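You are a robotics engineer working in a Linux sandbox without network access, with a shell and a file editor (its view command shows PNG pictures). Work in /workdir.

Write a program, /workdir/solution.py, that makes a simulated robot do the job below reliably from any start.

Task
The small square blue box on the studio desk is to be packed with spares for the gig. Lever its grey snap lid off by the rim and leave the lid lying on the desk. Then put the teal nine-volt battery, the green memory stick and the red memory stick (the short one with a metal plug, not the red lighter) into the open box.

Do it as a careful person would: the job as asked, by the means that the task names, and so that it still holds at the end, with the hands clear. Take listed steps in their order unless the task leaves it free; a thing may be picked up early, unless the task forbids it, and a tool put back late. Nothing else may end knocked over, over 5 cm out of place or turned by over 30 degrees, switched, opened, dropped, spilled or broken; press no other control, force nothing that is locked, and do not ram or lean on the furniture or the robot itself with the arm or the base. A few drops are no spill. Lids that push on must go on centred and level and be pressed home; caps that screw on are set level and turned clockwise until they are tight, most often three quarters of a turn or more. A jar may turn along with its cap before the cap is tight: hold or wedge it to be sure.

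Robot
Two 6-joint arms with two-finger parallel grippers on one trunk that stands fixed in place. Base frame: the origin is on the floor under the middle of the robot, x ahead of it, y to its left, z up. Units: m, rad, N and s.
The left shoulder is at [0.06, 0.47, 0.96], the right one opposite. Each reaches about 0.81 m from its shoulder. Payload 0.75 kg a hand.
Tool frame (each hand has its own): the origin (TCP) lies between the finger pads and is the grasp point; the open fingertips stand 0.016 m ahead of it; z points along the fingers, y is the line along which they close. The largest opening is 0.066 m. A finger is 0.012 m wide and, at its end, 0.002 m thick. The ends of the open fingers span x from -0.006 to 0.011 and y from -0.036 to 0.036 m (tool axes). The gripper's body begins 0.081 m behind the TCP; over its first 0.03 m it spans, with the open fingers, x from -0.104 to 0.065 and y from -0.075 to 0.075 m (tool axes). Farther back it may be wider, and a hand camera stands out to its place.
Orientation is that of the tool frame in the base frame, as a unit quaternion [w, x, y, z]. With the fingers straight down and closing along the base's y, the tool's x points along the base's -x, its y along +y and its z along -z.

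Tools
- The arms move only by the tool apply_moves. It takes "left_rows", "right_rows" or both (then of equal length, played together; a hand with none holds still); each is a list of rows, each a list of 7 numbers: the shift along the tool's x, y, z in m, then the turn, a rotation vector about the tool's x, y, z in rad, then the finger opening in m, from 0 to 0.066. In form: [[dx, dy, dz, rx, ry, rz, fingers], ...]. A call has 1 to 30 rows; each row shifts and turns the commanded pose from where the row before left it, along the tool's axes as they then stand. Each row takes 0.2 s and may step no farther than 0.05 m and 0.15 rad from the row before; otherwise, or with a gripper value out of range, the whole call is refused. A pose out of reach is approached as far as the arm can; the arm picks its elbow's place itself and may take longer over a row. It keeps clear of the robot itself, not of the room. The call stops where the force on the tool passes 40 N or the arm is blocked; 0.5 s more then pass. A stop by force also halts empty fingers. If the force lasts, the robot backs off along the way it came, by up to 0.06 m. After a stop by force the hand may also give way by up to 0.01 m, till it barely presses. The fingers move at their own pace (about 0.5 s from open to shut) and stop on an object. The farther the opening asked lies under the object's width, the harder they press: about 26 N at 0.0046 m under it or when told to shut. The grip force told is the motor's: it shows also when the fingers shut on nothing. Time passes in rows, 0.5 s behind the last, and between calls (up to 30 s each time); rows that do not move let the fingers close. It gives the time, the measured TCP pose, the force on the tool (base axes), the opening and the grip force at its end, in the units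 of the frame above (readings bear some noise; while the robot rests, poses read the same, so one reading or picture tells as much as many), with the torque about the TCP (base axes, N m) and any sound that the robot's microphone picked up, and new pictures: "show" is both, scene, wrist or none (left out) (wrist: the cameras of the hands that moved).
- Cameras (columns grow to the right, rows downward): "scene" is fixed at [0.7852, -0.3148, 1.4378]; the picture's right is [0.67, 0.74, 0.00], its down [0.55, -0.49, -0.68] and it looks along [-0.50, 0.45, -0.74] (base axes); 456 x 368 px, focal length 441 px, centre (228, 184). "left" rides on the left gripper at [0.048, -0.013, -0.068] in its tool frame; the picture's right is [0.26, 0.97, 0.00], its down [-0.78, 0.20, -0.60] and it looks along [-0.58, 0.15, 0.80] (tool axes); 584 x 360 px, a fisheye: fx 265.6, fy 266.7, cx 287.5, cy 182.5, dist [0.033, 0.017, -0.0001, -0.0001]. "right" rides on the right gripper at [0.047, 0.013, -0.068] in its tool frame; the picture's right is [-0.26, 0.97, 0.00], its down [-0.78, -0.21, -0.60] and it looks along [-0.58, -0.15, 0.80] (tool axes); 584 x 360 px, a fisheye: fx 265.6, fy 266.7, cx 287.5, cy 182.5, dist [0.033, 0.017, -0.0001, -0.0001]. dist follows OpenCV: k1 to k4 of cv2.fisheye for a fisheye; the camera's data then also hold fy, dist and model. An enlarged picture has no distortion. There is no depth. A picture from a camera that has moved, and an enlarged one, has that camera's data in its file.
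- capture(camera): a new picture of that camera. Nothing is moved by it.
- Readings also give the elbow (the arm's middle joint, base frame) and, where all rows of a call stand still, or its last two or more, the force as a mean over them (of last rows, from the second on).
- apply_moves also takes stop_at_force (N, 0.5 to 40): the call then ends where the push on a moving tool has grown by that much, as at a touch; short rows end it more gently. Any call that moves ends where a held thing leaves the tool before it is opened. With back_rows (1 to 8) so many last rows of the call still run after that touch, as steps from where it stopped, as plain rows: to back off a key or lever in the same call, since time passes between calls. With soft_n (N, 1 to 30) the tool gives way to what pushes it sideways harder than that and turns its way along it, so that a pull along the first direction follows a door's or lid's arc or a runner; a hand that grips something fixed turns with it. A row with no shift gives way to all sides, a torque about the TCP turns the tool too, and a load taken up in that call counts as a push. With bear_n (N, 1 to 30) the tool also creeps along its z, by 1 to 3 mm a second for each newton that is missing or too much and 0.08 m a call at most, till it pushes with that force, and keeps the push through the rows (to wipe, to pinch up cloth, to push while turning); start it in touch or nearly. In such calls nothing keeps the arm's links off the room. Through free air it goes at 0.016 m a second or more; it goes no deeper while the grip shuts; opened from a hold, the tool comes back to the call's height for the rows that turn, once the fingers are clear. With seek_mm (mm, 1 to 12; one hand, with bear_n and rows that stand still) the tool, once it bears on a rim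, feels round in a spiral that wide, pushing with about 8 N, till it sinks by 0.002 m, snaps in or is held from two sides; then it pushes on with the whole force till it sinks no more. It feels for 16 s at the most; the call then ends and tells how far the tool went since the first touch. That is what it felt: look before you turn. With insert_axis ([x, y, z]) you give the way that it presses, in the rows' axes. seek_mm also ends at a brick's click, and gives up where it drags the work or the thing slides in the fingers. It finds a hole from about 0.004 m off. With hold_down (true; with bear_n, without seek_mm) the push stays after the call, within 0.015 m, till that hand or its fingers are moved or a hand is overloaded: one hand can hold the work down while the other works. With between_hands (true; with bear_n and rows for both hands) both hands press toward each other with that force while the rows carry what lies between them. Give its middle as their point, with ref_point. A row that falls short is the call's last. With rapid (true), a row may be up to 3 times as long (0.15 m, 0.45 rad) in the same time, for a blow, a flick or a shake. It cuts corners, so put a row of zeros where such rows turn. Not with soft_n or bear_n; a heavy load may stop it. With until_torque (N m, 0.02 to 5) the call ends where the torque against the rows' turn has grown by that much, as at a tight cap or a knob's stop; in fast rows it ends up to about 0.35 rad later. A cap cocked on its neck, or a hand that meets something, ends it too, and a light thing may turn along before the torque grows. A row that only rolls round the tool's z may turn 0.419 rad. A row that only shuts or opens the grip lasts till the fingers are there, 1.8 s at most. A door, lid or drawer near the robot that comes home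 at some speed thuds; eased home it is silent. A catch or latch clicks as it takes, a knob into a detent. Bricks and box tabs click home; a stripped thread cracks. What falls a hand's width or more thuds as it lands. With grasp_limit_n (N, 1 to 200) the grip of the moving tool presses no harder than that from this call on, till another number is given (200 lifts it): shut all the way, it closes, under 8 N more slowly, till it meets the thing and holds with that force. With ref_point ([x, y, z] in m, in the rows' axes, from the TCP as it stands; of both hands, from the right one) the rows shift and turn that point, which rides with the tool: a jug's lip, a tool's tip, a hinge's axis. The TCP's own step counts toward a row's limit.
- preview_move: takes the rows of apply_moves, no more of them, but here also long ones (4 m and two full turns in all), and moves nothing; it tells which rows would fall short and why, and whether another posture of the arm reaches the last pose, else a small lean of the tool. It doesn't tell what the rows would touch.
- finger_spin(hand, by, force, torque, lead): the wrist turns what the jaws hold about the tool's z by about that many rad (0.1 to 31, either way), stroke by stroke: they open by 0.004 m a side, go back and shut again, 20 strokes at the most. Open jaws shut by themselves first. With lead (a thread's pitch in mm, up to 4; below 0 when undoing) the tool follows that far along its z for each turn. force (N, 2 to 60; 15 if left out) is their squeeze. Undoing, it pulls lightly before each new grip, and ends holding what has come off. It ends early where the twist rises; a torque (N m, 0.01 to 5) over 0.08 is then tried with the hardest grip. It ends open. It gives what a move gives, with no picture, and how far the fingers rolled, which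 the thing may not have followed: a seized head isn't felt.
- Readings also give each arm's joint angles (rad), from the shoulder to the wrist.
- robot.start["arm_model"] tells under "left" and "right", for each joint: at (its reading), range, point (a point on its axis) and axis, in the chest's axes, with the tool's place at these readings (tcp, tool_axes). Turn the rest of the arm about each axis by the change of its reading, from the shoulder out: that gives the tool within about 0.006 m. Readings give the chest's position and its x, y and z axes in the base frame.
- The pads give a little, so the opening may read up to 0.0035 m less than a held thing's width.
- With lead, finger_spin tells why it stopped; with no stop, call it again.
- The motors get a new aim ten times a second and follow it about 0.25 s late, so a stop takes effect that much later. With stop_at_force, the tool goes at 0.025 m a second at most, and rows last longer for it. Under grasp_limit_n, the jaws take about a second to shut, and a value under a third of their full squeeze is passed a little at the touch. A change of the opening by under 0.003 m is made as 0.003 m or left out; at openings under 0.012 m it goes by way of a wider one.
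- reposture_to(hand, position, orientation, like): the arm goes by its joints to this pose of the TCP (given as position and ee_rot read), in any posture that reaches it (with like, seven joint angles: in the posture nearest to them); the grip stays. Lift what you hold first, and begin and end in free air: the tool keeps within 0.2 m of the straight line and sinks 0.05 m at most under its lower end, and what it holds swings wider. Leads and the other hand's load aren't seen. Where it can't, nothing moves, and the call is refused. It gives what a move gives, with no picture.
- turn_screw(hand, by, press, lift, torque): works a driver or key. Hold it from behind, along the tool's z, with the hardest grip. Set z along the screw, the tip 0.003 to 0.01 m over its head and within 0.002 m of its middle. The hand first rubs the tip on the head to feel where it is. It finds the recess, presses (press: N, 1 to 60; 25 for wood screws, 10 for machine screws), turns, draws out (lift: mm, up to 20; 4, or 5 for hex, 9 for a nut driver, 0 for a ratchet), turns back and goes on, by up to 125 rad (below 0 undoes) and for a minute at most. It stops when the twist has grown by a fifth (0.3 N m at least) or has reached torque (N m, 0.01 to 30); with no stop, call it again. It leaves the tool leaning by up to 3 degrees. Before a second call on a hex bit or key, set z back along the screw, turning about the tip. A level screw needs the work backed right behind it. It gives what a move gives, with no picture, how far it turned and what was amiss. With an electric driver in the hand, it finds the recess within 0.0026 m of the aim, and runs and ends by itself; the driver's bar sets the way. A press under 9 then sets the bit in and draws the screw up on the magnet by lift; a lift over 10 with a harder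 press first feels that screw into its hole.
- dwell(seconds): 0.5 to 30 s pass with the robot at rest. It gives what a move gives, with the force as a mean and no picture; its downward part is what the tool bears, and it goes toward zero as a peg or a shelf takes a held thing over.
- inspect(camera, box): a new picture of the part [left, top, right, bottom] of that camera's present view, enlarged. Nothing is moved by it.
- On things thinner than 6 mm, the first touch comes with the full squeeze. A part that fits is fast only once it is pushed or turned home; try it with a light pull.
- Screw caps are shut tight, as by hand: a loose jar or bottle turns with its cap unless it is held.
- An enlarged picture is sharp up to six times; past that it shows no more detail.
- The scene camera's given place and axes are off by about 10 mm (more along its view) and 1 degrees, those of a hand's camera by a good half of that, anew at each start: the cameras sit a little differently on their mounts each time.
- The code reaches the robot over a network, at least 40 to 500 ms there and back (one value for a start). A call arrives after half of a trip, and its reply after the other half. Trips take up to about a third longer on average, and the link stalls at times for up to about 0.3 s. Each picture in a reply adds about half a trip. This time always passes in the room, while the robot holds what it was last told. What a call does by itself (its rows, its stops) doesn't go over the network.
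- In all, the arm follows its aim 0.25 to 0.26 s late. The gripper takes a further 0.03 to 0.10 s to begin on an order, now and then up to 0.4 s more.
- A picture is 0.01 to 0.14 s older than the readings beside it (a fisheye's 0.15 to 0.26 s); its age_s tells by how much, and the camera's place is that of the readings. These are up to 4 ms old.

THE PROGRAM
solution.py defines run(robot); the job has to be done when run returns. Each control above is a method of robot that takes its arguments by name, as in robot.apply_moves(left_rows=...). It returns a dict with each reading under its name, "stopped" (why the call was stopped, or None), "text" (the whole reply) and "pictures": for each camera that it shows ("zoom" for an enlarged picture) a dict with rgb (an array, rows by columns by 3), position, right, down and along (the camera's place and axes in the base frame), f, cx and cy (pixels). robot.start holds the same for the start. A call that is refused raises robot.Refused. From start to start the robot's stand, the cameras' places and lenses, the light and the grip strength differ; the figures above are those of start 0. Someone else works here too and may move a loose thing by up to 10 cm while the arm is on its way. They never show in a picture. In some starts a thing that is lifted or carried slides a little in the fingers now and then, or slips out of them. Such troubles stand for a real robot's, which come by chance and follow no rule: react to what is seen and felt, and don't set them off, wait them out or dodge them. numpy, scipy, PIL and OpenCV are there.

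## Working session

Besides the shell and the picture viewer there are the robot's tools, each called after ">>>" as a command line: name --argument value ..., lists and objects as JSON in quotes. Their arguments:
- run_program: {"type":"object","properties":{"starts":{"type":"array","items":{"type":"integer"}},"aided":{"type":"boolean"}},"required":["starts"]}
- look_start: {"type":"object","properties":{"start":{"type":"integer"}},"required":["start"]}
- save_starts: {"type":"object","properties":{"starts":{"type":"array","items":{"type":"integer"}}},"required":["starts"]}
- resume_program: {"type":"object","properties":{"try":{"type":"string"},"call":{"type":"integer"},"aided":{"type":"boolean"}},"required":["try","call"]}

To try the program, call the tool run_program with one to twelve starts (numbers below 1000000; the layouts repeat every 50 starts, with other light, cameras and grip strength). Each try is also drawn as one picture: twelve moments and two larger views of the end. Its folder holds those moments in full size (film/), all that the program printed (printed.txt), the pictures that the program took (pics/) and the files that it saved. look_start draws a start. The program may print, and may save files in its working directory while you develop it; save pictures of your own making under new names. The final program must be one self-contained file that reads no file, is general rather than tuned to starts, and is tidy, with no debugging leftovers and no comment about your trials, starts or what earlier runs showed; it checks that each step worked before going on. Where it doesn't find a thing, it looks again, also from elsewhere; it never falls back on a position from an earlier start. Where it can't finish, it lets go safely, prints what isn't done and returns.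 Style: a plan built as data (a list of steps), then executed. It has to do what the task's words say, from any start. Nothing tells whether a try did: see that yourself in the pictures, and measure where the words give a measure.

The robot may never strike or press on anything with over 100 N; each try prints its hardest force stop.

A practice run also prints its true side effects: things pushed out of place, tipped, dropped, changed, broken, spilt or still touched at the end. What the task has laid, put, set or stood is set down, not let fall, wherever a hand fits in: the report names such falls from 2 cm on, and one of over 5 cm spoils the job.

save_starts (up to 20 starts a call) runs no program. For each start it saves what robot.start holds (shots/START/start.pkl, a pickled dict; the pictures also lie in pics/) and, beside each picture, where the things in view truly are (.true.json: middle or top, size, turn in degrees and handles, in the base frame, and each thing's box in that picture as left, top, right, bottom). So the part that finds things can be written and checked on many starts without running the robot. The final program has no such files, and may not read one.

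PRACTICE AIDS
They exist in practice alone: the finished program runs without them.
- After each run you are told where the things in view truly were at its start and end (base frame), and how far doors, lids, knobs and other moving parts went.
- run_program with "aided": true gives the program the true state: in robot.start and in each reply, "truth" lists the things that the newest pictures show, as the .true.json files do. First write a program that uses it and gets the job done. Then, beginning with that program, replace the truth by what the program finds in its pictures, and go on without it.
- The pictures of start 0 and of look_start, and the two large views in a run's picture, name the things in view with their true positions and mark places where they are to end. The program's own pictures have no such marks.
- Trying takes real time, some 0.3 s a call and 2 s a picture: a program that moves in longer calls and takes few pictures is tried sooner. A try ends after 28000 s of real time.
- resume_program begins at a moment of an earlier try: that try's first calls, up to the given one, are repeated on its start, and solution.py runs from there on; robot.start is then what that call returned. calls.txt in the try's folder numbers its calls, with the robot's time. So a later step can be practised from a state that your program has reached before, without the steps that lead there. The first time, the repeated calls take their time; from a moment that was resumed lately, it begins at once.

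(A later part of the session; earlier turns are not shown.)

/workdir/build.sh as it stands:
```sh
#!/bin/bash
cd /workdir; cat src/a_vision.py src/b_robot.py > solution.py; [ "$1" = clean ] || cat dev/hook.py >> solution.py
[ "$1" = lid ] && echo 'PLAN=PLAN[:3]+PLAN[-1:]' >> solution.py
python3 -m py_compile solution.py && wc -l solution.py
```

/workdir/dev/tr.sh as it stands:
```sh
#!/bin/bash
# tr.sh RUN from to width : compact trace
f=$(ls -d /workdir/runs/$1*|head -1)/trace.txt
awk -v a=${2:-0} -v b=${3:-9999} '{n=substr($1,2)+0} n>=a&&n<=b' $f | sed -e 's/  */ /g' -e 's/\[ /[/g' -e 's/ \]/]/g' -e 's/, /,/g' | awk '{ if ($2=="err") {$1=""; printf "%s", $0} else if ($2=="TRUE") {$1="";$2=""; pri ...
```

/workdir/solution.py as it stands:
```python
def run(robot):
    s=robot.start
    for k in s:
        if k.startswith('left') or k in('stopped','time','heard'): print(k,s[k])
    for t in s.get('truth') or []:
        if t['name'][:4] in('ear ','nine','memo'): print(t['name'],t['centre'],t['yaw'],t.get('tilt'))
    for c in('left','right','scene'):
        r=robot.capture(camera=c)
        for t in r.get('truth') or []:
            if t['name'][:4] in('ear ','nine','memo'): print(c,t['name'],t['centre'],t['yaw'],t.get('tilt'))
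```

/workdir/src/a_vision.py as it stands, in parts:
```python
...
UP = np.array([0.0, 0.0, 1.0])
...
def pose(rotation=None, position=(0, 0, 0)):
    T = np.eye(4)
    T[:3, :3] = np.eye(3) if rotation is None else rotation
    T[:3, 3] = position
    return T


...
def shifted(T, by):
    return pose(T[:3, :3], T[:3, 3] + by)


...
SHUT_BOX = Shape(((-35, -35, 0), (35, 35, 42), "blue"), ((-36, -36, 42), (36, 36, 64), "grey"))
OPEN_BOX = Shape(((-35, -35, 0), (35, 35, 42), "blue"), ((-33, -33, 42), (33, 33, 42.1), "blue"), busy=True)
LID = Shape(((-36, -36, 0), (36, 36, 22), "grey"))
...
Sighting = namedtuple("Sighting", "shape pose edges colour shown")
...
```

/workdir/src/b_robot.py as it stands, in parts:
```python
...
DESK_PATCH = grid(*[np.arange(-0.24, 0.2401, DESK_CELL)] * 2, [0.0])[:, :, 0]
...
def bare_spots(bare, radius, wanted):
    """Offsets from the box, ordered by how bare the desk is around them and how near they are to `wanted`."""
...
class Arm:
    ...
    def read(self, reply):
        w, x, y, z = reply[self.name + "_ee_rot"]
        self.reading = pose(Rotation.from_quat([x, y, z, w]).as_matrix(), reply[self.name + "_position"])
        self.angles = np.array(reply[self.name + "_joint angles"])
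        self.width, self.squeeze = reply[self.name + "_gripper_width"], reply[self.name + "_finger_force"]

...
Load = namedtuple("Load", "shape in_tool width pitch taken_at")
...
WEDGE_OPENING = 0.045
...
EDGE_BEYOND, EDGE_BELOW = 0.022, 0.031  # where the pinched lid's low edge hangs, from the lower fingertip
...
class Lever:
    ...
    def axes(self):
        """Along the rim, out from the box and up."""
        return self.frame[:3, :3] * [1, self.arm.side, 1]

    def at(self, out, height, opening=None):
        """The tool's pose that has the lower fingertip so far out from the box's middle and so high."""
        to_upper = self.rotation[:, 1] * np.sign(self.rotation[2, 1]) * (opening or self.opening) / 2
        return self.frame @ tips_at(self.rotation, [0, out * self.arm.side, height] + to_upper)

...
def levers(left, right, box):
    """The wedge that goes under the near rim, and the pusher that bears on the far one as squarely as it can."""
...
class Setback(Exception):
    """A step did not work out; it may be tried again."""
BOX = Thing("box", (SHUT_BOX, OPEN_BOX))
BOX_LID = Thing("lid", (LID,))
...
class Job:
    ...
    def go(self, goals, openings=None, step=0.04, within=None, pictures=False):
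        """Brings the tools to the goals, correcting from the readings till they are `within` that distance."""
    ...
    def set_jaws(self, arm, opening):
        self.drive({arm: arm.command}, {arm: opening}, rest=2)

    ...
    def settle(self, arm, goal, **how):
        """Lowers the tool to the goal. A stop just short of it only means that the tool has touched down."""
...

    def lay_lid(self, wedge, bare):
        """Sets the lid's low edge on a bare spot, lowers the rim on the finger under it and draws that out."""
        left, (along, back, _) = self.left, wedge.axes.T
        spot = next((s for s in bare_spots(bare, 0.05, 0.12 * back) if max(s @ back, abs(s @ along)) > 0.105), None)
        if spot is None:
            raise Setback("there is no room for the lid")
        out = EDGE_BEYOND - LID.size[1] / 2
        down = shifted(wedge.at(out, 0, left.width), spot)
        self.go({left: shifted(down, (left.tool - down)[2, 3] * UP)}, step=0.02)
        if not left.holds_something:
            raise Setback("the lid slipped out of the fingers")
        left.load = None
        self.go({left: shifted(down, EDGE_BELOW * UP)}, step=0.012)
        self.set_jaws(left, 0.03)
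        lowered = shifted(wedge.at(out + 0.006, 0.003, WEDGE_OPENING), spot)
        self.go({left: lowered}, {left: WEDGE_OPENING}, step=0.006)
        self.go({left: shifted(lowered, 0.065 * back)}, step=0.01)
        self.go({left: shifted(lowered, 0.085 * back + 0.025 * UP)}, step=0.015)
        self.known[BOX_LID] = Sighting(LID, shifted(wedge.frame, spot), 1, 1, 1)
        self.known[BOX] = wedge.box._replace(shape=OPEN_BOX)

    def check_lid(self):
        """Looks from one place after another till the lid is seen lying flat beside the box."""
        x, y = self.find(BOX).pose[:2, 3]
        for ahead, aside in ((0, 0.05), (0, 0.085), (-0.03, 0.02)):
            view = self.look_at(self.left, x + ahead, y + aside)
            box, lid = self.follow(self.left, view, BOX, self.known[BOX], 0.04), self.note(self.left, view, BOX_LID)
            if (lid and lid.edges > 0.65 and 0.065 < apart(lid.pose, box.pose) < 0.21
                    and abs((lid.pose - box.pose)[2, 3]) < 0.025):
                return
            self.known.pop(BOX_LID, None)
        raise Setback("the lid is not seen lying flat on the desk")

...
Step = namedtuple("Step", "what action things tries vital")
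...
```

```bash
cd /workdir && python3 - <<'E'
p='src/b_robot.py'; s=open(p).read()
old=s[s.index("    def lay_lid(self"):s.index("    def check_lid(self")]
new='''    def lay_lid(self, wedge, bare):
        """Sets the lid's low edge on a bare spot, lowers the rim on the finger under it and draws that out.

        A lid that hangs steeply touches down early; the hand then follows its arc about that edge.
        """
        left, (along, back, _) = self.left, wedge.axes.T
        spot = next((s for s in bare_spots(bare, 0.05, 0.12 * back) if max(s @ back, abs(s @ along)) > 0.105), None)
        if spot is None:
            raise Setback("there is no room for the lid")
        out = EDGE_BEYOND - LID.size[1] / 2
        landing = shifted(wedge.at(out, EDGE_BELOW, left.width), spot)
        self.go({left: shifted(landing, (left.tool - landing)[2, 3] * UP)}, step=0.02)
        if not left.holds_something:
            raise Setback("the lid slipped out of the fingers")
        left.load = None
        self.settle(left, shifted(landing, 0.013 * UP), step=0.012)
        early = (left.tool - landing)[2, 3]
        along_the_arc = 1.4 * early * back * (early > 0.016)
        self.settle(left, shifted(landing, along_the_arc), step=0.006)
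        self.set_jaws(left, 0.03)
        lowered = shifted(wedge.at(out + 0.006, 0.003, WEDGE_OPENING), spot + along_the_arc)
        self.settle(left, lowered, openings={left: WEDGE_OPENING}, step=0.006)
        self.go({left: shifted(lowered, 0.065 * back)}, step=0.01)
        self.go({left: shifted(lowered, 0.085 * back + 0.025 * UP)}, step=0.015)
        self.known[BOX_LID] = Sighting(LID, shifted(wedge.frame, spot), 1, 1, 1)
        self.known[BOX] = wedge.box._replace(shape=OPEN_BOX)

'''
s=s.replace(old,new); open(p,'w').write(s)
E
cat > dev/from_hang.py <<'E'

# ======== resume with the lid hanging
def _from_hang(job):
    L=job.left; L.opening=0.0; L.command=shifted(L.reading,[-0.002,-0.001,0.010])
    box=Sighting(SHUT_BOX,pose(None,[0.447,0.034,0.751]),1,1,1); job.known[BOX]=box
    wedge,pusher=levers(job.left,job.right,box)
    L.level=wedge.rotation@L.reading[:3,:3].T
    L.load=Load(LID,None,L.width,wedge.pitch,L.tool)
    job.robot.capture(camera='scene')
    job.lay_lid(wedge,(np.linalg.norm(DESK_PATCH,axis=-1)>0.05)*1.0)
    job.robot.capture(camera='scene')
PLAN=[Step('hang',_from_hang,(),1,False),PLAN[-1]]
E
./build.sh; cat dev/from_hang.py >> solution.py
```

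```text
1506 solution.py
```

>>> resume_program --try "090_start416" --call 32 --aided true

```text
start 416: the program ran to its end; ended at 83 s after 14 calls; force stops 0; side effects: none; picture: runs/095_start416/film.png
truly, at the start (base frame, m): ear plug box middle [0.44, 0.03, 0.771], turned -90.0 degrees; nine volt battery middle [0.48, -0.19, 0.792], turned -90.0 degrees; memory stick middle [0.426, -0.13, 0.787], turned -90.0 degrees; memory stick middle [0.516, -0.12, 0.787], turned -90.0 degrees; ear plug box lid middle [0.44, 0.03, 0.803], turned -90.0 degrees; white adapter lead middle [0.515, -0.023, 0.759]; laptop lid middle [0.476, -0.241, 0.78], turned to -0.0 degrees (shut 0.0, open 103.0); video adapter middle [0.57, 0.065, 0.755], turned 76.0 degrees; usb plug middle [0.516, -0.03, 0.754], turned 80.0 degrees; laptop middle [0.483, -0.241, 0.761], turned -86.0 degrees; loose usb cable middle [0.609, 0.082, 0.755]; jack plug middle [0.572, -0.044, 0.754], turned 13.0 degrees; usb plug middle [0.627, 0.216, 0.754], turned -62.0 degrees
truly, at the end (base frame, m): ear plug box middle [0.439, 0.035, 0.771], turned -87.0 degrees; nine volt battery middle [0.48, -0.19, 0.792], turned -90.0 degrees; memory stick middle [0.426, -0.13, 0.787], turned -90.0 degrees; memory stick middle [0.516, -0.12, 0.787], turned -90.0 degrees; laptop lid middle [0.476, -0.241, 0.78], turned to -0.0 degrees (shut 0.0, open 103.0); ear plug box lid middle [0.447, 0.173, 0.761], turned -92.0 degrees; laptop middle [0.483, -0.241, 0.761], turned -86.0 degrees; kick fader middle [0.414, -0.548, 0.815], slid to -0.0 (shut 0.0, open 0.08); first f key middle [0.464, -0.574, 0.856], turned to -0.0 degrees (shut 0.0, open 4.0); snare fader middle [0.414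, -0.583, 0.815], slid to -0.0 (shut 0.0, open 0.08); first f sharp key middle [0.484, -0.586, 0.865], turned to -0.0 degrees (shut 0.0, open 6.0); first g key middle [0.46, -0.598, 0.855], turned to -0.0 degrees (shut 0.0, open 4.0); first g sharp key middle [0.484, -0.609, 0.865], turned to -0.0 degrees (shut 0.0, open 6.0); hats fader middle [0.414, -0.617, 0.815], slid to -0.0 (shut 0.0, open 0.08); first a key middle [0.46, -0.62, 0.855], turned to -0.0 degrees (shut 0.0, open 4.0); first a sharp key middle [0.484, -0.631, 0.865], turned to -0.0 degrees (shut 0.0, open 6.0)
truly, parts that move: laptop lid turns from 0 (shut) to 103 (open) degrees: -0 at the start, -0 to -0 on the way, -0 at the end; kick fader slides from 0 (shut) to 80 (open) mm: -0 at the start, -0 to -0 on the way, -0 at the end; first f sharp key turns from 0 (shut) to 6 (open) degrees: -0 at the start, -0 to -0 on the way, -0 at the end; first f key turns from 0 (shut) to 4 (open) degrees: -0 at the start, -0 to -0 on the way, -0 at the end; snare fader slides from 0 (shut) to 80 (open) mm: -0 at the start, -0 to -0 on the way, -0 at the end; first g key turns from 0 (shut) to 4 (open) degrees: -0 at the start, -0 to -0 on the way, -0 at the end; first g sharp key turns from 0 (shut) to 6 (open) degrees: -0 at the start, -0 to -0 on the way, -0 at the end; hats fader slides from 0 (shut) to 80 (open) mm: -0 at the start, -0 to -0 on the way, -0 at the end
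Done.
```

```bash
cd /workdir && dev/tr.sh 095_start416 0 42 200
```

```text
  T  box [439,35,771] y-87 t0 | battery [480,-190,792] y-90 t0 | stick [426,-130,787] y-90 t0 | stick [516,-120,787] y-90 t0 | lid [443,142,850] y-93 t68
[1] == lay_lid 
  T  lid [443,142,850] y-92 t68
[2] l 448,151,881 lag 0,2,5 w14.0 f31 F14 err -1,1,0
  T  lid [445,140,787] y-92 t67
[3] l 451,149,817 lag 2,1,13 w14.0 f31 F28 err 1,-1,8
  T  lid [447,152,784] y-92 t49
[4] l 453,173,810 lag 7,-10,25 w16.6 f31 F18 err 4,-6,13
  T  lid [447,162,777] y-90 t29
[5] l 453,181,795 lag 7,-2,10 w29.6 f0 F6
  T  lid [447,166,769] y-91 t14
[6] l 452,177,781 lag 3,0,6 w44.6 f0 F16 err 2,0,-0
  T  lid [447,173,761] y-92 t0
[7] l 450,242,780 lag -0,-1,-7 w44.8 f0 F17 err 1,1,-2
[8] l 450,263,806 lag -0,0,-8 w44.8 f0 F19 err -0,2,-1
[10] l 452,264,881 lag 0,1,-9 w44.8 f0 F14 err 3,1,1
[11] l 297,304,987 lag -4,3,-10 w44.8 f0 F10 err -3,4,-3
[12] r 297,-294,997 lag -0,6,6 w18.0 f0 F15 err -3,6,7
[12] cpu 0.13323726999999996
```

```bash
cd /workdir && ./build.sh clean && awk 'length>120' solution.py; cp solution.py dev/solution_096.py; cp src/b_robot.py dev/b_robot_096.py; grep -n "open(\|pickle\|truth\|imwrite\|/workdir" solution.py; tail -5 solution.py
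```

```text
1428 solution.py
            not_done += PLAN[k:-1] if step.vital else [step]
            if step.vital:
                carry_out(job, PLAN[-1])
                break
    print("Not done: " + "; ".join(step.what for step in not_done) if not_done else "Done.")
```

>>> run_program --starts '[424,425,426,427,428,429,430,431,432,433,434,435]' --aided false

```text
start 424: the program ran to its end; ended at 276 s after 164 calls; force stops 0; side effects: none; picture: runs/096_start424/film.png
truly, at the start (base frame, m): ear plug box middle [0.49, 0.08, 0.771], turned -90.0 degrees; nine volt battery middle [0.53, -0.14, 0.792], turned -90.0 degrees; memory stick middle [0.476, -0.08, 0.787], turned -90.0 degrees; memory stick middle [0.566, -0.07, 0.787], turned -90.0 degrees; ear plug box lid middle [0.49, 0.08, 0.803], turned -90.0 degrees; laptop lid middle [0.526, -0.191, 0.78], turned to -0.0 degrees (shut 0.0, open 103.0); laptop middle [0.533, -0.191, 0.761], turned -86.0 degrees; white adapter lead middle [0.565, 0.027, 0.759]; usb plug middle [0.566, 0.02, 0.754], turned 80.0 degrees; video adapter middle [0.62, 0.115, 0.755], turned 76.0 degrees; jack plug middle [0.622, 0.006, 0.754], turned 13.0 degrees; loose usb cable middle [0.659, 0.132, 0.755]
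truly, at the end (base frame, m): ear plug box middle [0.491, 0.086, 0.771], turned -83.0 degrees; nine volt battery middle [0.487, 0.086, 0.762], turned -173.0 degrees; memory stick middle [0.491, 0.085, 0.783], turned -133.0 degrees; memory stick middle [0.492, 0.086, 0.775], turned -131.0 degrees; ear plug box lid middle [0.489, 0.2, 0.761], turned -88.0 degrees; laptop lid middle [0.526, -0.191, 0.78], turned to -0.0 degrees (shut 0.0, open 103.0); laptop middle [0.533, -0.191, 0.761], turned -86.0 degrees; bass fader middle [0.464, -0.602, 0.815], slid to -0.0 (shut 0.0, open 0.08); keys fader middle [0.464, -0.636, 0.815], slid to -0.0 (shut 0.0, open 0.08); video adapter middle [0.62, 0.115, 0.755], turned 76.0 degrees; guitar fader middle [0.464, -0.671, 0.815], slid to -0.0 (shut 0.0, open 0.08); usb plug middle [0.677, 0.266, 0.754], turned -62.0 degrees; white adapter lead middle [0.565, 0.027, 0.759]
truly, parts that move: laptop lid turns from 0 (shut) to 103 (open) degrees: -0 at the start, -0 to -0 on the way, -0 at the end; kick fader slides from 0 (shut) to 80 (open) mm: -0 at the start, -0 to -0 on the way, -0 at the end; snare fader slides from 0 (shut) to 80 (open) mm: -0 at the start, -0 to -0 on the way, -0 at the end; first f key turns from 0 (shut) to 4 (open) degrees: -0 at the start, -0 to -0 on the way, -0 at the end; first g key turns from 0 (shut) to 4 (open) degrees: -0 at the start, -0 to -0 on the way, -0 at the end; hats fader slides from 0 (shut) to 80 (open) mm: -0 at the start, -0 to -0 on the way, -0 at the end; first a key turns from 0 (shut) to 4 (open) degrees: -0 at the start, -0 to -0 on the way, -0 at the end; bass fader slides from 0 (shut) to 80 (open) mm: -0 at the start, -0 to -0 on the way, -0 at the end
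Done.

start 425: the program ran to its end; ended at 265 s after 154 calls; force stops 0; side effects: none; picture: runs/096_start425/film.png
truly, at the start (base frame, m): ear plug box middle [0.49, 0.13, 0.771], turned -90.0 degrees; nine volt battery middle [0.53, -0.09, 0.792], turned -90.0 degrees; memory stick middle [0.476, -0.03, 0.787], turned -90.0 degrees; memory stick middle [0.566, -0.02, 0.787], turned -90.0 degrees; laptop lid middle [0.526, -0.141, 0.78], turned to -0.0 degrees (shut 0.0, open 103.0); laptop middle [0.533, -0.141, 0.761], turned -86.0 degrees; ear plug box lid middle [0.49, 0.13, 0.803], turned -90.0 degrees; white adapter lead middle [0.565, 0.077, 0.759]; usb plug middle [0.566, 0.07, 0.754], turned 80.0 degrees; video adapter middle [0.62, 0.165, 0.755], turned 76.0 degrees; usb plug middle [0.677, 0.316, 0.754], turned -62.0 degrees; jack plug middle [0.622, 0.056, 0.754], turned 13.0 degrees; loose usb cable middle [0.659, 0.182, 0.755]; kick fader middle [0.464, -0.448, 0.815], slid to -0.0 (shut 0.0, open 0.08); usb plug middle [0.674, 0.031, 0.754], turned 38.0 degrees; first f key middle [0.514, -0.474, 0.856], turned to -0.0 degrees (shut 0.0, open 4.0)
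truly, at the end (base frame, m): ear plug box middle [0.494, 0.133, 0.771], turned -84.0 degrees; nine volt battery middle [0.493, 0.13, 0.762], turned -175.0 degrees; memory stick middle [0.497, 0.132, 0.783], turned -126.0 degrees; memory stick middle [0.494, 0.132, 0.775], turned -124.0 degrees; kick fader middle [0.464, -0.448, 0.815], slid to -0.0 (shut 0.0, open 0.08); ear plug box lid middle [0.487, 0.255, 0.761], turned -93.0 degrees; snare fader middle [0.464, -0.483, 0.815], slid to -0.0 (shut 0.0, open 0.08); first f key middle [0.514, -0.474, 0.856], turned to -0.0 degrees (shut 0.0, open 4.0); first g key middle [0.51, -0.498, 0.855], turned to -0.0 degrees (shut 0.0, open 4.0); first f sharp key middle [0.534, -0.486, 0.865], turned to -0.0 degrees (shut 0.0, open 6.0); first a key middle [0.51, -0.52, 0.855], turned to -0.0 degrees (shut 0.0, open 4.0); first g sharp key middle [0.534, -0.509, 0.865], turned to -0.0 degrees (shut 0.0, open 6.0); laptop lid middle [0.526, -0.141, 0.78], turned to -0.0 degrees (shut 0.0, open 103.0); first b key middle [0.515, -0.544, 0.856], turned to -0.0 degrees (shut 0.0, open 4.0); first a sharp key middle [0.534, -0.531, 0.865], turned to -0.0 degrees (shut 0.0, open 6.0); second c key middle [0.515, -0.564, 0.856], turned to -0.0 degrees (shut 0.0, open 4.0)
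truly, parts that move: laptop lid turns from 0 (shut) to 103 (open) degrees: -0 at the start, -0 to -0 on the way, -0 at the end; kick fader slides from 0 (shut) to 80 (open) mm: -0 at the start, -0 to -0 on the way, -0 at the end; first f key turns from 0 (shut) to 4 (open) degrees: -0 at the start, -0 to -0 on the way, -0 at the end; first g key turns from 0 (shut) to 4 (open) degrees: -0 at the start, -0 to -0 on the way, -0 at the end; first f sharp key turns from 0 (shut) to 6 (open) degrees: -0 at the start, -0 to -0 on the way, -0 at the end; first a key turns from 0 (shut) to 4 (open) degrees: -0 at the start, -0 to -0 on the way, -0 at the end; first g sharp key turns from 0 (shut) to 6 (open) degrees: -0 at the start, -0 to -0 on the way, -0 at the end; first b key turns from 0 (shut) to 4 (open) degrees: -0 at the start, -0 to -0 on the way, -0 at the end
Done.

start 426: the program ran to its end; ended at 183 s after 105 calls; force stops 0; side effects: none; picture: runs/096_start426/film.png
truly, at the start (base frame, m): ear plug box middle [0.39, 0.08, 0.771], turned -90.0 degrees; nine volt battery middle [0.43, -0.14, 0.792], turned -90.0 degrees; memory stick middle [0.376, -0.08, 0.787], turned -90.0 degrees; memory stick middle [0.466, -0.07, 0.787], turned -90.0 degrees; laptop lid middle [0.426, -0.191, 0.78], turned to -0.0 degrees (shut 0.0, open 103.0); ear plug box lid middle [0.39, 0.08, 0.803], turned -90.0 degrees; laptop middle [0.433, -0.191, 0.761], turned -86.0 degrees; white adapter lead middle [0.465, 0.027, 0.759]; usb plug middle [0.466, 0.02, 0.754], turned 80.0 degrees; jack plug middle [0.522, 0.006, 0.754], turned 13.0 degrees; usb plug middle [0.574, -0.019, 0.754], turned 38.0 degrees; video adapter middle [0.52,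 0.115, 0.755], turned 76.0 degrees; loose usb cable middle [0.559, 0.132, 0.755]; usb hub lead middle [0.628, -0.226, 0.754]; usb hub middle [0.666, -0.07, 0.76], turned -78.0 degrees; lighter middle [0.649, 0.032, 0.757], turned -164.0 degrees
truly, at the end (base frame, m): ear plug box middle [0.393, 0.08, 0.771], turned -91.0 degrees; nine volt battery middle [0.398, 0.082, 0.762], turned -12.0 degrees; memory stick middle [0.393, 0.082, 0.783], turned -42.0 degrees; memory stick middle [0.394, 0.082, 0.775], turned -42.0 degrees; laptop lid middle [0.426, -0.191, 0.78], turned to -0.0 degrees (shut 0.0, open 103.0); ear plug box lid middle [0.398, 0.216, 0.761], turned -89.0 degrees; kick fader middle [0.364, -0.498, 0.815], slid to -0.0 (shut 0.0, open 0.08); laptop middle [0.433, -0.191, 0.761], turned -86.0 degrees; first f key middle [0.414, -0.524, 0.856], turned to -0.0 degrees (shut 0.0, open 4.0); snare fader middle [0.364, -0.533, 0.815], slid to -0.0 (shut 0.0, open 0.08); first f sharp key middle [0.434, -0.536, 0.865], turned to -0.0 degrees (shut 0.0, open 6.0); red keyboard octave down button middle [0.525, -0.471, 0.88], slid to -0.0 (shut 0.0, open 0.002); first g key middle [0.41, -0.548, 0.855], turned to -0.0 degrees (shut 0.0, open 4.0); first g sharp key middle [0.434, -0.559, 0.865], turned to -0.0 degrees (shut 0.0, open 6.0); first a key middle [0.41, -0.57, 0.855], turned to -0.0 degrees (shut 0.0, open 4.0); hats fader middle [0.364, -0.567, 0.815], slid to -0.0 (shut 0.0, open 0.08)
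truly, parts that move: laptop lid turns from 0 (shut) to 103 (open) degrees: -0 at the start, -0 to -0 on the way, -0 at the end; kick fader slides from 0 (shut) to 80 (open) mm: -0 at the start, -0 to -0 on the way, -0 at the end; first f key turns from 0 (shut) to 4 (open) degrees: -0 at the start, -0 to -0 on the way, -0 at the end; snare fader slides from 0 (shut) to 80 (open) mm: -0 at the start, -0 to -0 on the way, -0 at the end; first f sharp key turns from 0 (shut) to 6 (open) degrees: -0 at the start, -0 to -0 on the way, -0 at the end; first g key turns from 0 (shut) to 4 (open) degrees: -0 at the start, -0 to -0 on the way, -0 at the end; red keyboard octave down button slides from 0 (shut) to 2 (open) mm: -0 at the start, -0 to -0 on the way, -0 at the end; first a key turns from 0 (shut) to 4 (open) degrees: -0 at the start, -0 to -0 on the way, -0 at the end
put the green memory stick into the box: the green memory stick has moved
Done.

start 427: the program ran to its end; ended at 284 s after 176 calls; force stops 0; side effects: none; picture: runs/096_start427/film.png
truly, at the start (base frame, m): ear plug box middle [0.44, 0.13, 0.771], turned -90.0 degrees; nine volt battery middle [0.48, -0.09, 0.792], turned -90.0 degrees; memory stick middle [0.426, -0.03, 0.787], turned -90.0 degrees; memory stick middle [0.516, -0.02, 0.787], turned -90.0 degrees; laptop lid middle [0.476, -0.141, 0.78], turned to -0.0 degrees (shut 0.0, open 103.0); laptop middle [0.483, -0.141, 0.761], turned -86.0 degrees; ear plug box lid middle [0.44, 0.13, 0.803], turned -90.0 degrees; white adapter lead middle [0.515, 0.077, 0.759]; usb plug middle [0.516, 0.07, 0.754], turned 80.0 degrees; jack plug middle [0.572, 0.056, 0.754], turned 13.0 degrees; kick fader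 middle [0.414, -0.448, 0.815], slid to -0.0 (shut 0.0, open 0.08); usb plug middle [0.624, 0.031, 0.754], turned 38.0 degrees; first f key middle [0.464, -0.474, 0.856], turned to -0.0 degrees (shut 0.0, open 4.0); usb hub lead middle [0.678, -0.176, 0.754]; snare fader middle [0.414, -0.483, 0.815], slid to -0.0 (shut 0.0, open 0.08); video adapter middle [0.57, 0.165, 0.755], turned 76.0 degrees
truly, at the end (base frame, m): ear plug box middle [0.436, 0.129, 0.771], turned -104.0 degrees; nine volt battery middle [0.44, 0.127, 0.762], turned -103.0 degrees; memory stick middle [0.436, 0.129, 0.783], turned -145.0 degrees; memory stick middle [0.437, 0.129, 0.775], turned -145.0 degrees; kick fader middle [0.414, -0.448, 0.815], slid to -0.0 (shut 0.0, open 0.08); ear plug box lid middle [0.433, 0.246, 0.761], turned -110.0 degrees; first f key middle [0.464, -0.474, 0.856], turned to -0.0 degrees (shut 0.0, open 4.0); snare fader middle [0.414, -0.483, 0.815], slid to -0.0 (shut 0.0, open 0.08); first g key middle [0.46, -0.498, 0.855], turned to -0.0 degrees (shut 0.0, open 4.0); first f sharp key middle [0.484, -0.486, 0.865], turned to -0.0 degrees (shut 0.0, open 6.0); hats fader middle [0.414, -0.517, 0.815], slid to -0.0 (shut 0.0, open 0.08); first a key middle [0.46, -0.52, 0.855], turned to -0.0 degrees (shut 0.0, open 4.0); first g sharp key middle [0.484, -0.509, 0.865], turned to -0.0 degrees (shut 0.0, open 6.0); laptop lid middle [0.476, -0.141, 0.78], turned to -0.0 degrees (shut 0.0, open 103.0); first a sharp key middle [0.484, -0.531, 0.865], turned to -0.0 degrees (shut 0.0, open 6.0); first b key middle [0.465, -0.544, 0.856], turned to -0.0 degrees (shut 0.0, open 4.0)
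truly, parts that move: laptop lid turns from 0 (shut) to 103 (open) degrees: -0 at the start, -0 to -0 on the way, -0 at the end; kick fader slides from 0 (shut) to 80 (open) mm: -0 at the start, -0 to -0 on the way, -0 at the end; first f key turns from 0 (shut) to 4 (open) degrees: -0 at the start, -0 to -0 on the way, -0 at the end; snare fader slides from 0 (shut) to 80 (open) mm: -0 at the start, -0 to -0 on the way, -0 at the end; first f sharp key turns from 0 (shut) to 6 (open) degrees: -0 at the start, -0 to -0 on the way, -0 at the end; first g key turns from 0 (shut) to 4 (open) degrees: -0 at the start, -0 to -0 on the way, -0 at the end; hats fader slides from 0 (shut) to 80 (open) mm: -0 at the start, -0 to -0 on the way, -0 at the end; first a key turns from 0 (shut) to 4 (open) degrees: -0 at the start, -0 to -0 on the way, -0 at the end
put the battery into the box: the battery has moved
Done.

start 428: the program ran to its end; ended at 247 s after 137 calls; force stops 0; side effects: none; picture: runs/096_start428/film.png
truly, at the start (base frame, m): ear plug box middle [0.44, 0.03, 0.771], turned -90.0 degrees; nine volt battery middle [0.48, -0.19, 0.792], turned -90.0 degrees; memory stick middle [0.426, -0.13, 0.787], turned -90.0 degrees; memory stick middle [0.516, -0.12, 0.787], turned -90.0 degrees; ear plug box lid middle [0.44, 0.03, 0.803], turned -90.0 degrees; laptop lid middle [0.476, -0.241, 0.78], turned to -0.0 degrees (shut 0.0, open 103.0); laptop middle [0.483, -0.241, 0.761], turned -86.0 degrees; white adapter lead middle [0.515, -0.023, 0.759]; video adapter middle [0.57, 0.065, 0.755], turned 76.0 degrees; usb plug middle [0.516, -0.03, 0.754], turned 80.0 degrees; loose usb cable middle [0.61, 0.081, 0.755];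 jack plug middle [0.572, -0.044, 0.754], turned 13.0 degrees; usb plug middle [0.627, 0.215, 0.754], turned -62.0 degrees; usb plug middle [0.624, -0.069, 0.754], turned 38.0 degrees
truly, at the end (base frame, m): ear plug box middle [0.436, 0.033, 0.771], turned -88.0 degrees; nine volt battery middle [0.44, 0.032, 0.762], turned -9.0 degrees; memory stick middle [0.436, 0.034, 0.783], turned -49.0 degrees; memory stick middle [0.437, 0.034, 0.775], turned -40.0 degrees; laptop lid middle [0.476, -0.241, 0.78], turned to -0.0 degrees (shut 0.0, open 103.0); laptop middle [0.483, -0.241, 0.761], turned -86.0 degrees; ear plug box lid middle [0.442, 0.148, 0.761], turned -88.0 degrees; kick fader middle [0.414, -0.548, 0.815], slid to -0.0 (shut 0.0, open 0.08); first f key middle [0.464, -0.574, 0.856], turned to -0.0 degrees (shut 0.0, open 4.0); snare fader middle [0.414, -0.583, 0.815], slid to -0.0 (shut 0.0, open 0.08); first g key middle [0.46, -0.598, 0.855], turned to -0.0 degrees (shut 0.0, open 4.0); hats fader middle [0.414, -0.617, 0.815], slid to -0.0 (shut 0.0, open 0.08); first a key middle [0.46, -0.62, 0.855], turned to -0.0 degrees (shut 0.0, open 4.0); first b key middle [0.465, -0.644, 0.856], turned to -0.0 degrees (shut 0.0, open 4.0); bass fader middle [0.414, -0.652, 0.815], slid to -0.0 (shut 0.0, open 0.08); usb plug middle [0.627, 0.215, 0.754], turned -62.0 degrees
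truly, parts that move: laptop lid turns from 0 (shut) to 103 (open) degrees: -0 at the start, -0 to -0 on the way, -0 at the end; kick fader slides from 0 (shut) to 80 (open) mm: -0 at the start, -0 to -0 on the way, -0 at the end; first f key turns from 0 (shut) to 4 (open) degrees: -0 at the start, -0 to -0 on the way, -0 at the end; snare fader slides from 0 (shut) to 80 (open) mm: -0 at the start, -0 to -0 on the way, -0 at the end; first f sharp key turns from 0 (shut) to 6 (open) degrees: -0 at the start, -0 to -0 on the way, -0 at the end; first g key turns from 0 (shut) to 4 (open) degrees: -0 at the start, -0 to -0 on the way, -0 at the end; hats fader slides from 0 (shut) to 80 (open) mm: -0 at the start, -0 to -0 on the way, -0 at the end; first g sharp key turns from 0 (shut) to 6 (open) degrees: -0 at the start, -0 to -0 on the way, -0 at the end
put the battery into the box: stopped in row 5 (right hand): the held thing left the tool; the commanded pose is now the measured one
put the battery into the box: the battery is not where it was
Done.

start 429: the program ran to its end; ended at 403 s after 213 calls; force stops 1, the hardest at 40 N; side effects: none; picture: runs/096_start429/film.png
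truly, at the start (base frame, m): ear plug box middle [0.44, 0.08, 0.771], turned -90.0 degrees; nine volt battery middle [0.48, -0.14, 0.792], turned -90.0 degrees; memory stick middle [0.426, -0.08, 0.787], turned -90.0 degrees; memory stick middle [0.516, -0.07, 0.787], turned -90.0 degrees; laptop lid middle [0.476, -0.191, 0.78], turned to -0.0 degrees (shut 0.0, open 103.0); laptop middle [0.483, -0.191, 0.761], turned -86.0 degrees; ear plug box lid middle [0.44, 0.08, 0.803], turned -90.0 degrees; white adapter lead middle [0.515, 0.027, 0.759]; usb plug middle [0.516, 0.02, 0.754], turned 80.0 degrees; jack plug middle [0.572, 0.006, 0.754], turned 13.0 degrees; usb plug middle [0.624, -0.019, 0.754], turned 38.0 degrees; kick fader middle [0.414, -0.498, 0.815], slid to -0.0 (shut 0.0, open 0.08); usb hub lead middle [0.678, -0.226, 0.754]; first f key middle [0.464, -0.524, 0.856], turned to -0.0 degrees (shut 0.0, open 4.0); first f sharp key middle [0.484, -0.536, 0.865], turned to -0.0 degrees (shut 0.0, open 6.0); snare fader middle [0.414, -0.533, 0.815], slid to -0.0 (shut 0.0, open 0.08)
truly, at the end (base frame, m): ear plug box middle [0.437, 0.081, 0.771], turned -97.0 degrees; nine volt battery middle [0.439, 0.08, 0.762], turned -89.0 degrees; memory stick middle [0.44, 0.08, 0.783], turned -137.0 degrees; memory stick middle [0.439, 0.081, 0.775], turned -136.0 degrees; ear plug box lid middle [0.446, 0.199, 0.761], turned -106.0 degrees; kick fader middle [0.414, -0.498, 0.815], slid to -0.0 (shut 0.0, open 0.08); laptop lid middle [0.476, -0.191, 0.78], turned to -0.0 degrees (shut 0.0, open 103.0); snare fader middle [0.414, -0.533, 0.815], slid to -0.0 (shut 0.0, open 0.08); laptop middle [0.483, -0.191, 0.761], turned -86.0 degrees; first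 g key middle [0.46, -0.548, 0.855], turned to -0.0 degrees (shut 0.0, open 4.0); hats fader middle [0.414, -0.567, 0.815], slid to -0.0 (shut 0.0, open 0.08); first a key middle [0.46, -0.57, 0.855], turned to -0.0 degrees (shut 0.0, open 4.0); first b key middle [0.465, -0.594, 0.856], turned to -0.0 degrees (shut 0.0, open 4.0); bass fader middle [0.414, -0.602, 0.815], slid to -0.0 (shut 0.0, open 0.08); second c key middle [0.465, -0.614, 0.856], turned to -0.0 degrees (shut 0.0, open 4.0); keys fader middle [0.414, -0.636, 0.815], slid to -0.0 (shut 0.0, open 0.08)
truly, parts that move: laptop lid turns from 0 (shut) to 103 (open) degrees: -0 at the start, -0 to -0 on the way, -0 at the end; kick fader slides from 0 (shut) to 80 (open) mm: -0 at the start, -0 to -0 on the way, -0 at the end; first f key turns from 0 (shut) to 4 (open) degrees: -0 at the start, -0 to -0 on the way, -0 at the end; first f sharp key turns from 0 (shut) to 6 (open) degrees: -0 at the start, -0 to -0 on the way, -0 at the end; snare fader slides from 0 (shut) to 80 (open) mm: -0 at the start, -0 to -0 on the way, -0 at the end; first g key turns from 0 (shut) to 4 (open) degrees: -0 at the start, -0 to -0 on the way, -0 at the end; hats fader slides from 0 (shut) to 80 (open) mm: -0 at the start, -0 to -0 on the way, -0 at the end; first g sharp key turns from 0 (shut) to 6 (open) degrees: -0 at the start, -0 to -0 on the way, -0 at the end
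put the red memory stick into the box: stopped in row 1 (right hand): the force on the tool passed its limit at 40 N (the readings are from after the stop); the commanded pose is now the measured one
put the red memory stick into the box: the box is not where it was
put the red memory stick into the box: the box is not where it was
Done.

start 430: the program ran to its end; ended at 257 s after 153 calls; force stops 0; side effects: none; picture: runs/096_start430/film.png
truly, at the start (base frame, m): ear plug box middle [0.49, 0.13, 0.771], turned -90.0 degrees; nine volt battery middle [0.53, -0.09, 0.792], turned -90.0 degrees; memory stick middle [0.476, -0.03, 0.787], turned -90.0 degrees; memory stick middle [0.566, -0.02, 0.787], turned -90.0 degrees; laptop lid middle [0.526, -0.141, 0.78], turned to -0.0 degrees (shut 0.0, open 103.0); ear plug box lid middle [0.49, 0.13, 0.803], turned -90.0 degrees; laptop middle [0.533, -0.141, 0.761], turned -86.0 degrees; white adapter lead middle [0.565, 0.077, 0.759]; usb plug middle [0.566, 0.07, 0.754], turned 80.0 degrees; kick fader middle [0.464, -0.448, 0.815], slid to -0.0 (shut 0.0, open 0.08); jack plug middle [0.622, 0.056, 0.754], turned 13.0 degrees; video adapter middle [0.62, 0.165, 0.755], turned 76.0 degrees; first f key middle [0.514, -0.474, 0.856], turned to -0.0 degrees (shut 0.0, open 4.0); usb plug middle [0.674, 0.031, 0.754], turned 38.0 degrees; snare fader middle [0.464, -0.483, 0.815], slid to -0.0 (shut 0.0, open 0.08)
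truly, at the end (base frame, m): ear plug box middle [0.486, 0.129, 0.771], turned -99.0 degrees; nine volt battery middle [0.484, 0.13, 0.762], turned -100.0 degrees; memory stick middle [0.488, 0.127, 0.783], turned -139.0 degrees; memory stick middle [0.488, 0.127, 0.775], turned -138.0 degrees; ear plug box lid middle [0.5, 0.252, 0.761], turned -110.0 degrees; first f key middle [0.514, -0.474, 0.856], turned to -0.0 degrees (shut 0.0, open 4.0); first g key middle [0.51, -0.498, 0.855], turned to -0.0 degrees (shut 0.0, open 4.0); first a key middle [0.51, -0.52, 0.855], turned to -0.0 degrees (shut 0.0, open 4.0); first g sharp key middle [0.534, -0.509, 0.865], turned to -0.0 degrees (shut 0.0, open 6.0); laptop lid middle [0.526, -0.141, 0.78], turned to -0.0 degrees (shut 0.0, open 103.0); first b key middle [0.515, -0.544, 0.856], turned to -0.0 degrees (shut 0.0, open 4.0); first a sharp key middle [0.534, -0.531, 0.865], turned to -0.0 degrees (shut 0.0, open 6.0); laptop middle [0.533, -0.141, 0.761], turned -86.0 degrees; red keyboard octave down button middle [0.625, -0.421, 0.88], slid to -0.0 (shut 0.0, open 0.002); red keyboard arp button middle [0.625, -0.451, 0.88], slid to -0.0 (shut 0.0, open 0.002); white adapter lead middle [0.565, 0.077, 0.759]
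truly, parts that move: laptop lid turns from 0 (shut) to 103 (open) degrees: -0 at the start, -0 to -0 on the way, -0 at the end; kick fader slides from 0 (shut) to 80 (open) mm: -0 at the start, -0 to -0 on the way, -0 at the end; first f key turns from 0 (shut) to 4 (open) degrees: -0 at the start, -0 to -0 on the way, -0 at the end; snare fader slides from 0 (shut) to 80 (open) mm: -0 at the start, -0 to -0 on the way, -0 at the end; bass fader slides from 0 (shut) to 80 (open) mm: -0 at the start, -0 to -0 on the way, -0 at the end; red keyboard octave down button slides from 0 (shut) to 2 (open) mm: -0 at the start, -0 to -0 on the way, -0 at the end; second c key turns from 0 (shut) to 4 (open) degrees: -0 at the start, -0 to -0 on the way, -0 at the end; keys fader slides from 0 (shut) to 80 (open) mm: -0 at the start, -0 to -0 on the way, -0 at the end
Done.

start 431: the program ran to its end; ended at 219 s after 122 calls; force stops 0; side effects: none; picture: runs/096_start431/film.png
truly, at the start (base frame, m): ear plug box middle [0.39, 0.08, 0.771], turned -90.0 degrees; nine volt battery middle [0.43, -0.14, 0.792], turned -90.0 degrees; memory stick middle [0.376, -0.08, 0.787], turned -90.0 degrees; memory stick middle [0.466, -0.07, 0.787], turned -90.0 degrees; ear plug box lid middle [0.39, 0.08, 0.803], turned -90.0 degrees; laptop lid middle [0.426, -0.191, 0.78], turned to -0.0 degrees (shut 0.0, open 103.0); laptop middle [0.433, -0.191, 0.761], turned -86.0 degrees; white adapter lead middle [0.465, 0.027, 0.759]; usb plug middle [0.466, 0.02, 0.754], turned 80.0 degrees; video adapter middle [0.52, 0.115, 0.755], turned 76.0 degrees; loose usb cable middle [0.559, 0.132, 0.755]; jack plug middle [0.522, 0.006, 0.754], turned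 13.0 degrees; usb plug middle [0.577, 0.266, 0.754], turned -62.0 degrees
truly, at the end (base frame, m): ear plug box middle [0.393, 0.082, 0.771], turned -88.0 degrees; nine volt battery middle [0.397, 0.084, 0.762], turned -8.0 degrees; memory stick middle [0.393, 0.084, 0.783], turned -39.0 degrees; memory stick middle [0.396, 0.084, 0.775], turned -39.0 degrees; ear plug box lid middle [0.398, 0.205, 0.761], turned -87.0 degrees; laptop lid middle [0.426, -0.191, 0.78], turned to -0.0 degrees (shut 0.0, open 103.0); kick fader middle [0.364, -0.498, 0.815], slid to -0.0 (shut 0.0, open 0.08); first f key middle [0.414, -0.524, 0.856], turned to -0.0 degrees (shut 0.0, open 4.0); laptop middle [0.433, -0.191, 0.761], turned -86.0 degrees; snare fader middle [0.364, -0.533, 0.815], slid to -0.0 (shut 0.0, open 0.08); first g key middle [0.41, -0.548, 0.855], turned to -0.0 degrees (shut 0.0, open 4.0); red keyboard octave down button middle [0.525, -0.471, 0.88], slid to -0.0 (shut 0.0, open 0.002); first a key middle [0.41, -0.57, 0.855], turned to -0.0 degrees (shut 0.0, open 4.0); hats fader middle [0.364, -0.567, 0.815], slid to -0.0 (shut 0.0, open 0.08); first b key middle [0.415, -0.594, 0.856], turned to -0.0 degrees (shut 0.0, open 4.0); bass fader middle [0.364, -0.602, 0.815], slid to -0.0 (shut 0.0, open 0.08)
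truly, parts that move: laptop lid turns from 0 (shut) to 103 (open) degrees: -0 at the start, -0 to -0 on the way, -0 at the end; kick fader slides from 0 (shut) to 80 (open) mm: -0 at the start, -0 to -0 on the way, -0 at the end; first f key turns from 0 (shut) to 4 (open) degrees: -0 at the start, -0 to -0 on the way, -0 at the end; snare fader slides from 0 (shut) to 80 (open) mm: -0 at the start, -0 to -0 on the way, -0 at the end; first f sharp key turns from 0 (shut) to 6 (open) degrees: -0 at the start, -0 to -0 on the way, -0 at the end; first g key turns from 0 (shut) to 4 (open) degrees: -0 at the start, -0 to -0 on the way, -0 at the end; first g sharp key turns from 0 (shut) to 6 (open) degrees: -0 at the start, -0 to -0 on the way, -0 at the end; first a key turns from 0 (shut) to 4 (open) degrees: -0 at the start, -0 to -0 on the way, -0 at the end
put the battery into the box: the battery has moved
put the battery into the box: the battery has moved
put the battery into the box: the battery is not where it was
Done.

start 432: the program ran to its end; ended at 330 s after 168 calls; force stops 0; side effects: none; picture: runs/096_start432/film.png
truly, at the start (base frame, m): ear plug box middle [0.44, 0.13, 0.771], turned -90.0 degrees; nine volt battery middle [0.48, -0.09, 0.792], turned -90.0 degrees; memory stick middle [0.426, -0.03, 0.787], turned -90.0 degrees; memory stick middle [0.516, -0.02, 0.787], turned -90.0 degrees; ear plug box lid middle [0.44, 0.13, 0.803], turned -90.0 degrees; laptop lid middle [0.476, -0.141, 0.78], turned to -0.0 degrees (shut 0.0, open 103.0); laptop middle [0.483, -0.141, 0.761], turned -86.0 degrees; video adapter middle [0.57, 0.165, 0.755], turned 76.0 degrees; white adapter lead middle [0.515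, 0.077, 0.759]; usb plug middle [0.516, 0.07, 0.754], turned 80.0 degrees; loose usb cable middle [0.61, 0.181, 0.755]; jack plug middle [0.572, 0.056, 0.754], turned 13.0 degrees; usb plug middle [0.627, 0.315, 0.754], turned -62.0 degrees; usb plug middle [0.624, 0.031, 0.754], turned 38.0 degrees; loose audio cable middle [0.702, 0.158, 0.763]; loose usb cable middle [0.703, 0.131, 0.758]
truly, at the end (base frame, m): ear plug box middle [0.437, 0.13, 0.771], turned -97.0 degrees; nine volt battery middle [0.436, 0.132, 0.762], turned -100.0 degrees; memory stick middle [0.442, 0.13, 0.783], turned -136.0 degrees; memory stick middle [0.439, 0.13, 0.775], turned -137.0 degrees; ear plug box lid middle [0.439, 0.252, 0.761], turned -112.0 degrees; hats fader middle [0.414, -0.517, 0.815], slid to -0.0 (shut 0.0, open 0.08); laptop lid middle [0.476, -0.141, 0.78], turned to -0.0 degrees (shut 0.0, open 103.0); red keyboard octave down button middle [0.575, -0.421, 0.88], slid to -0.0 (shut 0.0, open 0.002); bass fader middle [0.414, -0.552, 0.815], slid to -0.0 (shut 0.0, open 0.08); laptop middle [0.483, -0.141, 0.761], turned -86.0 degrees; keys fader middle [0.414, -0.586, 0.815], slid to -0.0 (shut 0.0, open 0.08); video adapter middle [0.57, 0.165, 0.755], turned 76.0 degrees; red keyboard cutoff knob middle [0.557, -0.56, 0.886], turned to 108.0 degrees (shut 0.0, open 270.0); guitar fader middle [0.414, -0.621, 0.815], slid to -0.0 (shut 0.0, open 0.08); white adapter lead middle [0.515, 0.077, 0.759]; usb plug middle [0.516, 0.07, 0.754], turned 80.0 degrees
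truly, parts that move: laptop lid turns from 0 (shut) to 103 (open) degrees: -0 at the start, -0 to -0 on the way, -0 at the end; kick fader slides from 0 (shut) to 80 (open) mm: -0 at the start, -0 to -0 on the way, -0 at the end; first f key turns from 0 (shut) to 4 (open) degrees: -0 at the start, -0 to -0 on the way, -0 at the end; snare fader slides from 0 (shut) to 80 (open) mm: -0 at the start, -0 to -0 on the way, -0 at the end; first g key turns from 0 (shut) to 4 (open) degrees: -0 at the start, -0 to -0 on the way, -0 at the end; hats fader slides from 0 (shut) to 80 (open) mm: -0 at the start, -0 to -0 on the way, -0 at the end; first a key turns from 0 (shut) to 4 (open) degrees: -0 at the start, -0 to -0 on the way, -0 at the end; first b key turns from 0 (shut) to 4 (open) degrees: -0 at the start, -0 to -0 on the way, -0 at the end
Done.

start 433: the program ran to its end; ended at 161 s after 103 calls; force stops 0; side effects: none; picture: runs/096_start433/film.png
truly, at the start (base frame, m): ear plug box middle [0.44, 0.03, 0.771], turned -90.0 degrees; nine volt battery middle [0.48, -0.19, 0.792], turned -90.0 degrees; memory stick middle [0.426, -0.13, 0.787], turned -90.0 degrees; memory stick middle [0.516, -0.12, 0.787], turned -90.0 degrees; ear plug box lid middle [0.44, 0.03, 0.803], turned -90.0 degrees; laptop lid middle [0.476, -0.241, 0.78], turned to -0.0 degrees (shut 0.0, open 103.0); laptop middle [0.483, -0.241, 0.761], turned -86.0 degrees; white adapter lead middle [0.515, -0.023, 0.759]; usb plug middle [0.516, -0.03, 0.754], turned 80.0 degrees; video adapter middle [0.57, 0.065, 0.755], turned 76.0 degrees
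truly, at the end (base frame, m): ear plug box middle [0.435, 0.033, 0.771], turned -89.0 degrees; nine volt battery middle [0.435, 0.033, 0.762], turned -8.0 degrees; memory stick middle [0.438, 0.037, 0.783], turned -38.0 degrees; memory stick middle [0.437, 0.036, 0.775], turned -40.0 degrees; laptop lid middle [0.476, -0.241, 0.78], turned to -0.0 degrees (shut 0.0, open 103.0); laptop middle [0.483, -0.241, 0.761], turned -86.0 degrees; ear plug box lid middle [0.439, 0.147, 0.761], turned -88.0 degrees; kick fader middle [0.414, -0.548, 0.815], slid to -0.0 (shut 0.0, open 0.08); first f key middle [0.464, -0.574, 0.856], turned to -0.0 degrees (shut 0.0, open 4.0); snare fader middle [0.414, -0.583, 0.815], slid to -0.0 (shut 0.0, open 0.08); first f sharp key middle [0.484, -0.586, 0.865], turned to -0.0 degrees (shut 0.0, open 6.0); hats fader middle [0.414, -0.617, 0.815], slid to -0.0 (shut 0.0, open 0.08); first g sharp key middle [0.484, -0.609, 0.865], turned to -0.0 degrees (shut 0.0, open 6.0); first a key middle [0.46, -0.62, 0.855], turned to -0.0 degrees (shut 0.0, open 4.0); first a sharp key middle [0.484, -0.631, 0.865], turned to -0.0 degrees (shut 0.0, open 6.0); first b key middle [0.465, -0.644, 0.856], turned to -0.0 degrees (shut 0.0, open 4.0)
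truly, parts that move: laptop lid turns from 0 (shut) to 103 (open) degrees: -0 at the start, -0 to -0 on the way, -0 at the end; kick fader slides from 0 (shut) to 80 (open) mm: -0 at the start, -0 to -0 on the way, -0 at the end; snare fader slides from 0 (shut) to 80 (open) mm: -0 at the start, -0 to -0 on the way, -0 at the end; red keyboard octave down button slides from 0 (shut) to 2 (open) mm: -0 at the start, -0 to -0 on the way, -0 at the end; hats fader slides from 0 (shut) to 80 (open) mm: -0 at the start, -0 to -0 on the way, -0 at the end; red keyboard arp button slides from 0 (shut) to 2 (open) mm: -0 at the start, -0 to -0 on the way, -0 at the end; bass fader slides from 0 (shut) to 80 (open) mm: -0 at the start, -0 to -0 on the way, -0 at the end; red keyboard hold button slides from 0 (shut) to 2 (open) mm: -0 at the start, -0 to -0 on the way, -0 at the end
find where the hand cameras sit: the right camera does not show its fingertips clearly
Done.

start 434: the program ran to its end; ended at 331 s after 157 calls; force stops 0; side effects: none; picture: runs/096_start434/film.png
truly, at the start (base frame, m): ear plug box middle [0.44, 0.08, 0.771], turned -90.0 degrees; nine volt battery middle [0.48, -0.14, 0.792], turned -90.0 degrees; memory stick middle [0.426, -0.08, 0.787], turned -90.0 degrees; memory stick middle [0.516, -0.07, 0.787], turned -90.0 degrees; ear plug box lid middle [0.44, 0.08, 0.803], turned -90.0 degrees; laptop lid middle [0.476, -0.191, 0.78], turned to -0.0 degrees (shut 0.0, open 103.0); laptop middle [0.483, -0.191, 0.761], turned -86.0 degrees; white adapter lead middle [0.515, 0.027, 0.759]; usb plug middle [0.516, 0.02, 0.754], turned 80.0 degrees; video adapter middle [0.57, 0.115, 0.755], turned 76.0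 degrees; jack plug middle [0.572, 0.006, 0.754], turned 13.0 degrees; loose usb cable middle [0.61, 0.131, 0.755]; usb plug middle [0.624, -0.019, 0.754], turned 38.0 degrees; usb plug middle [0.627, 0.265, 0.754], turned -62.0 degrees; loose audio cable middle [0.702, 0.108, 0.763]; loose usb cable middle [0.703, 0.081, 0.758]
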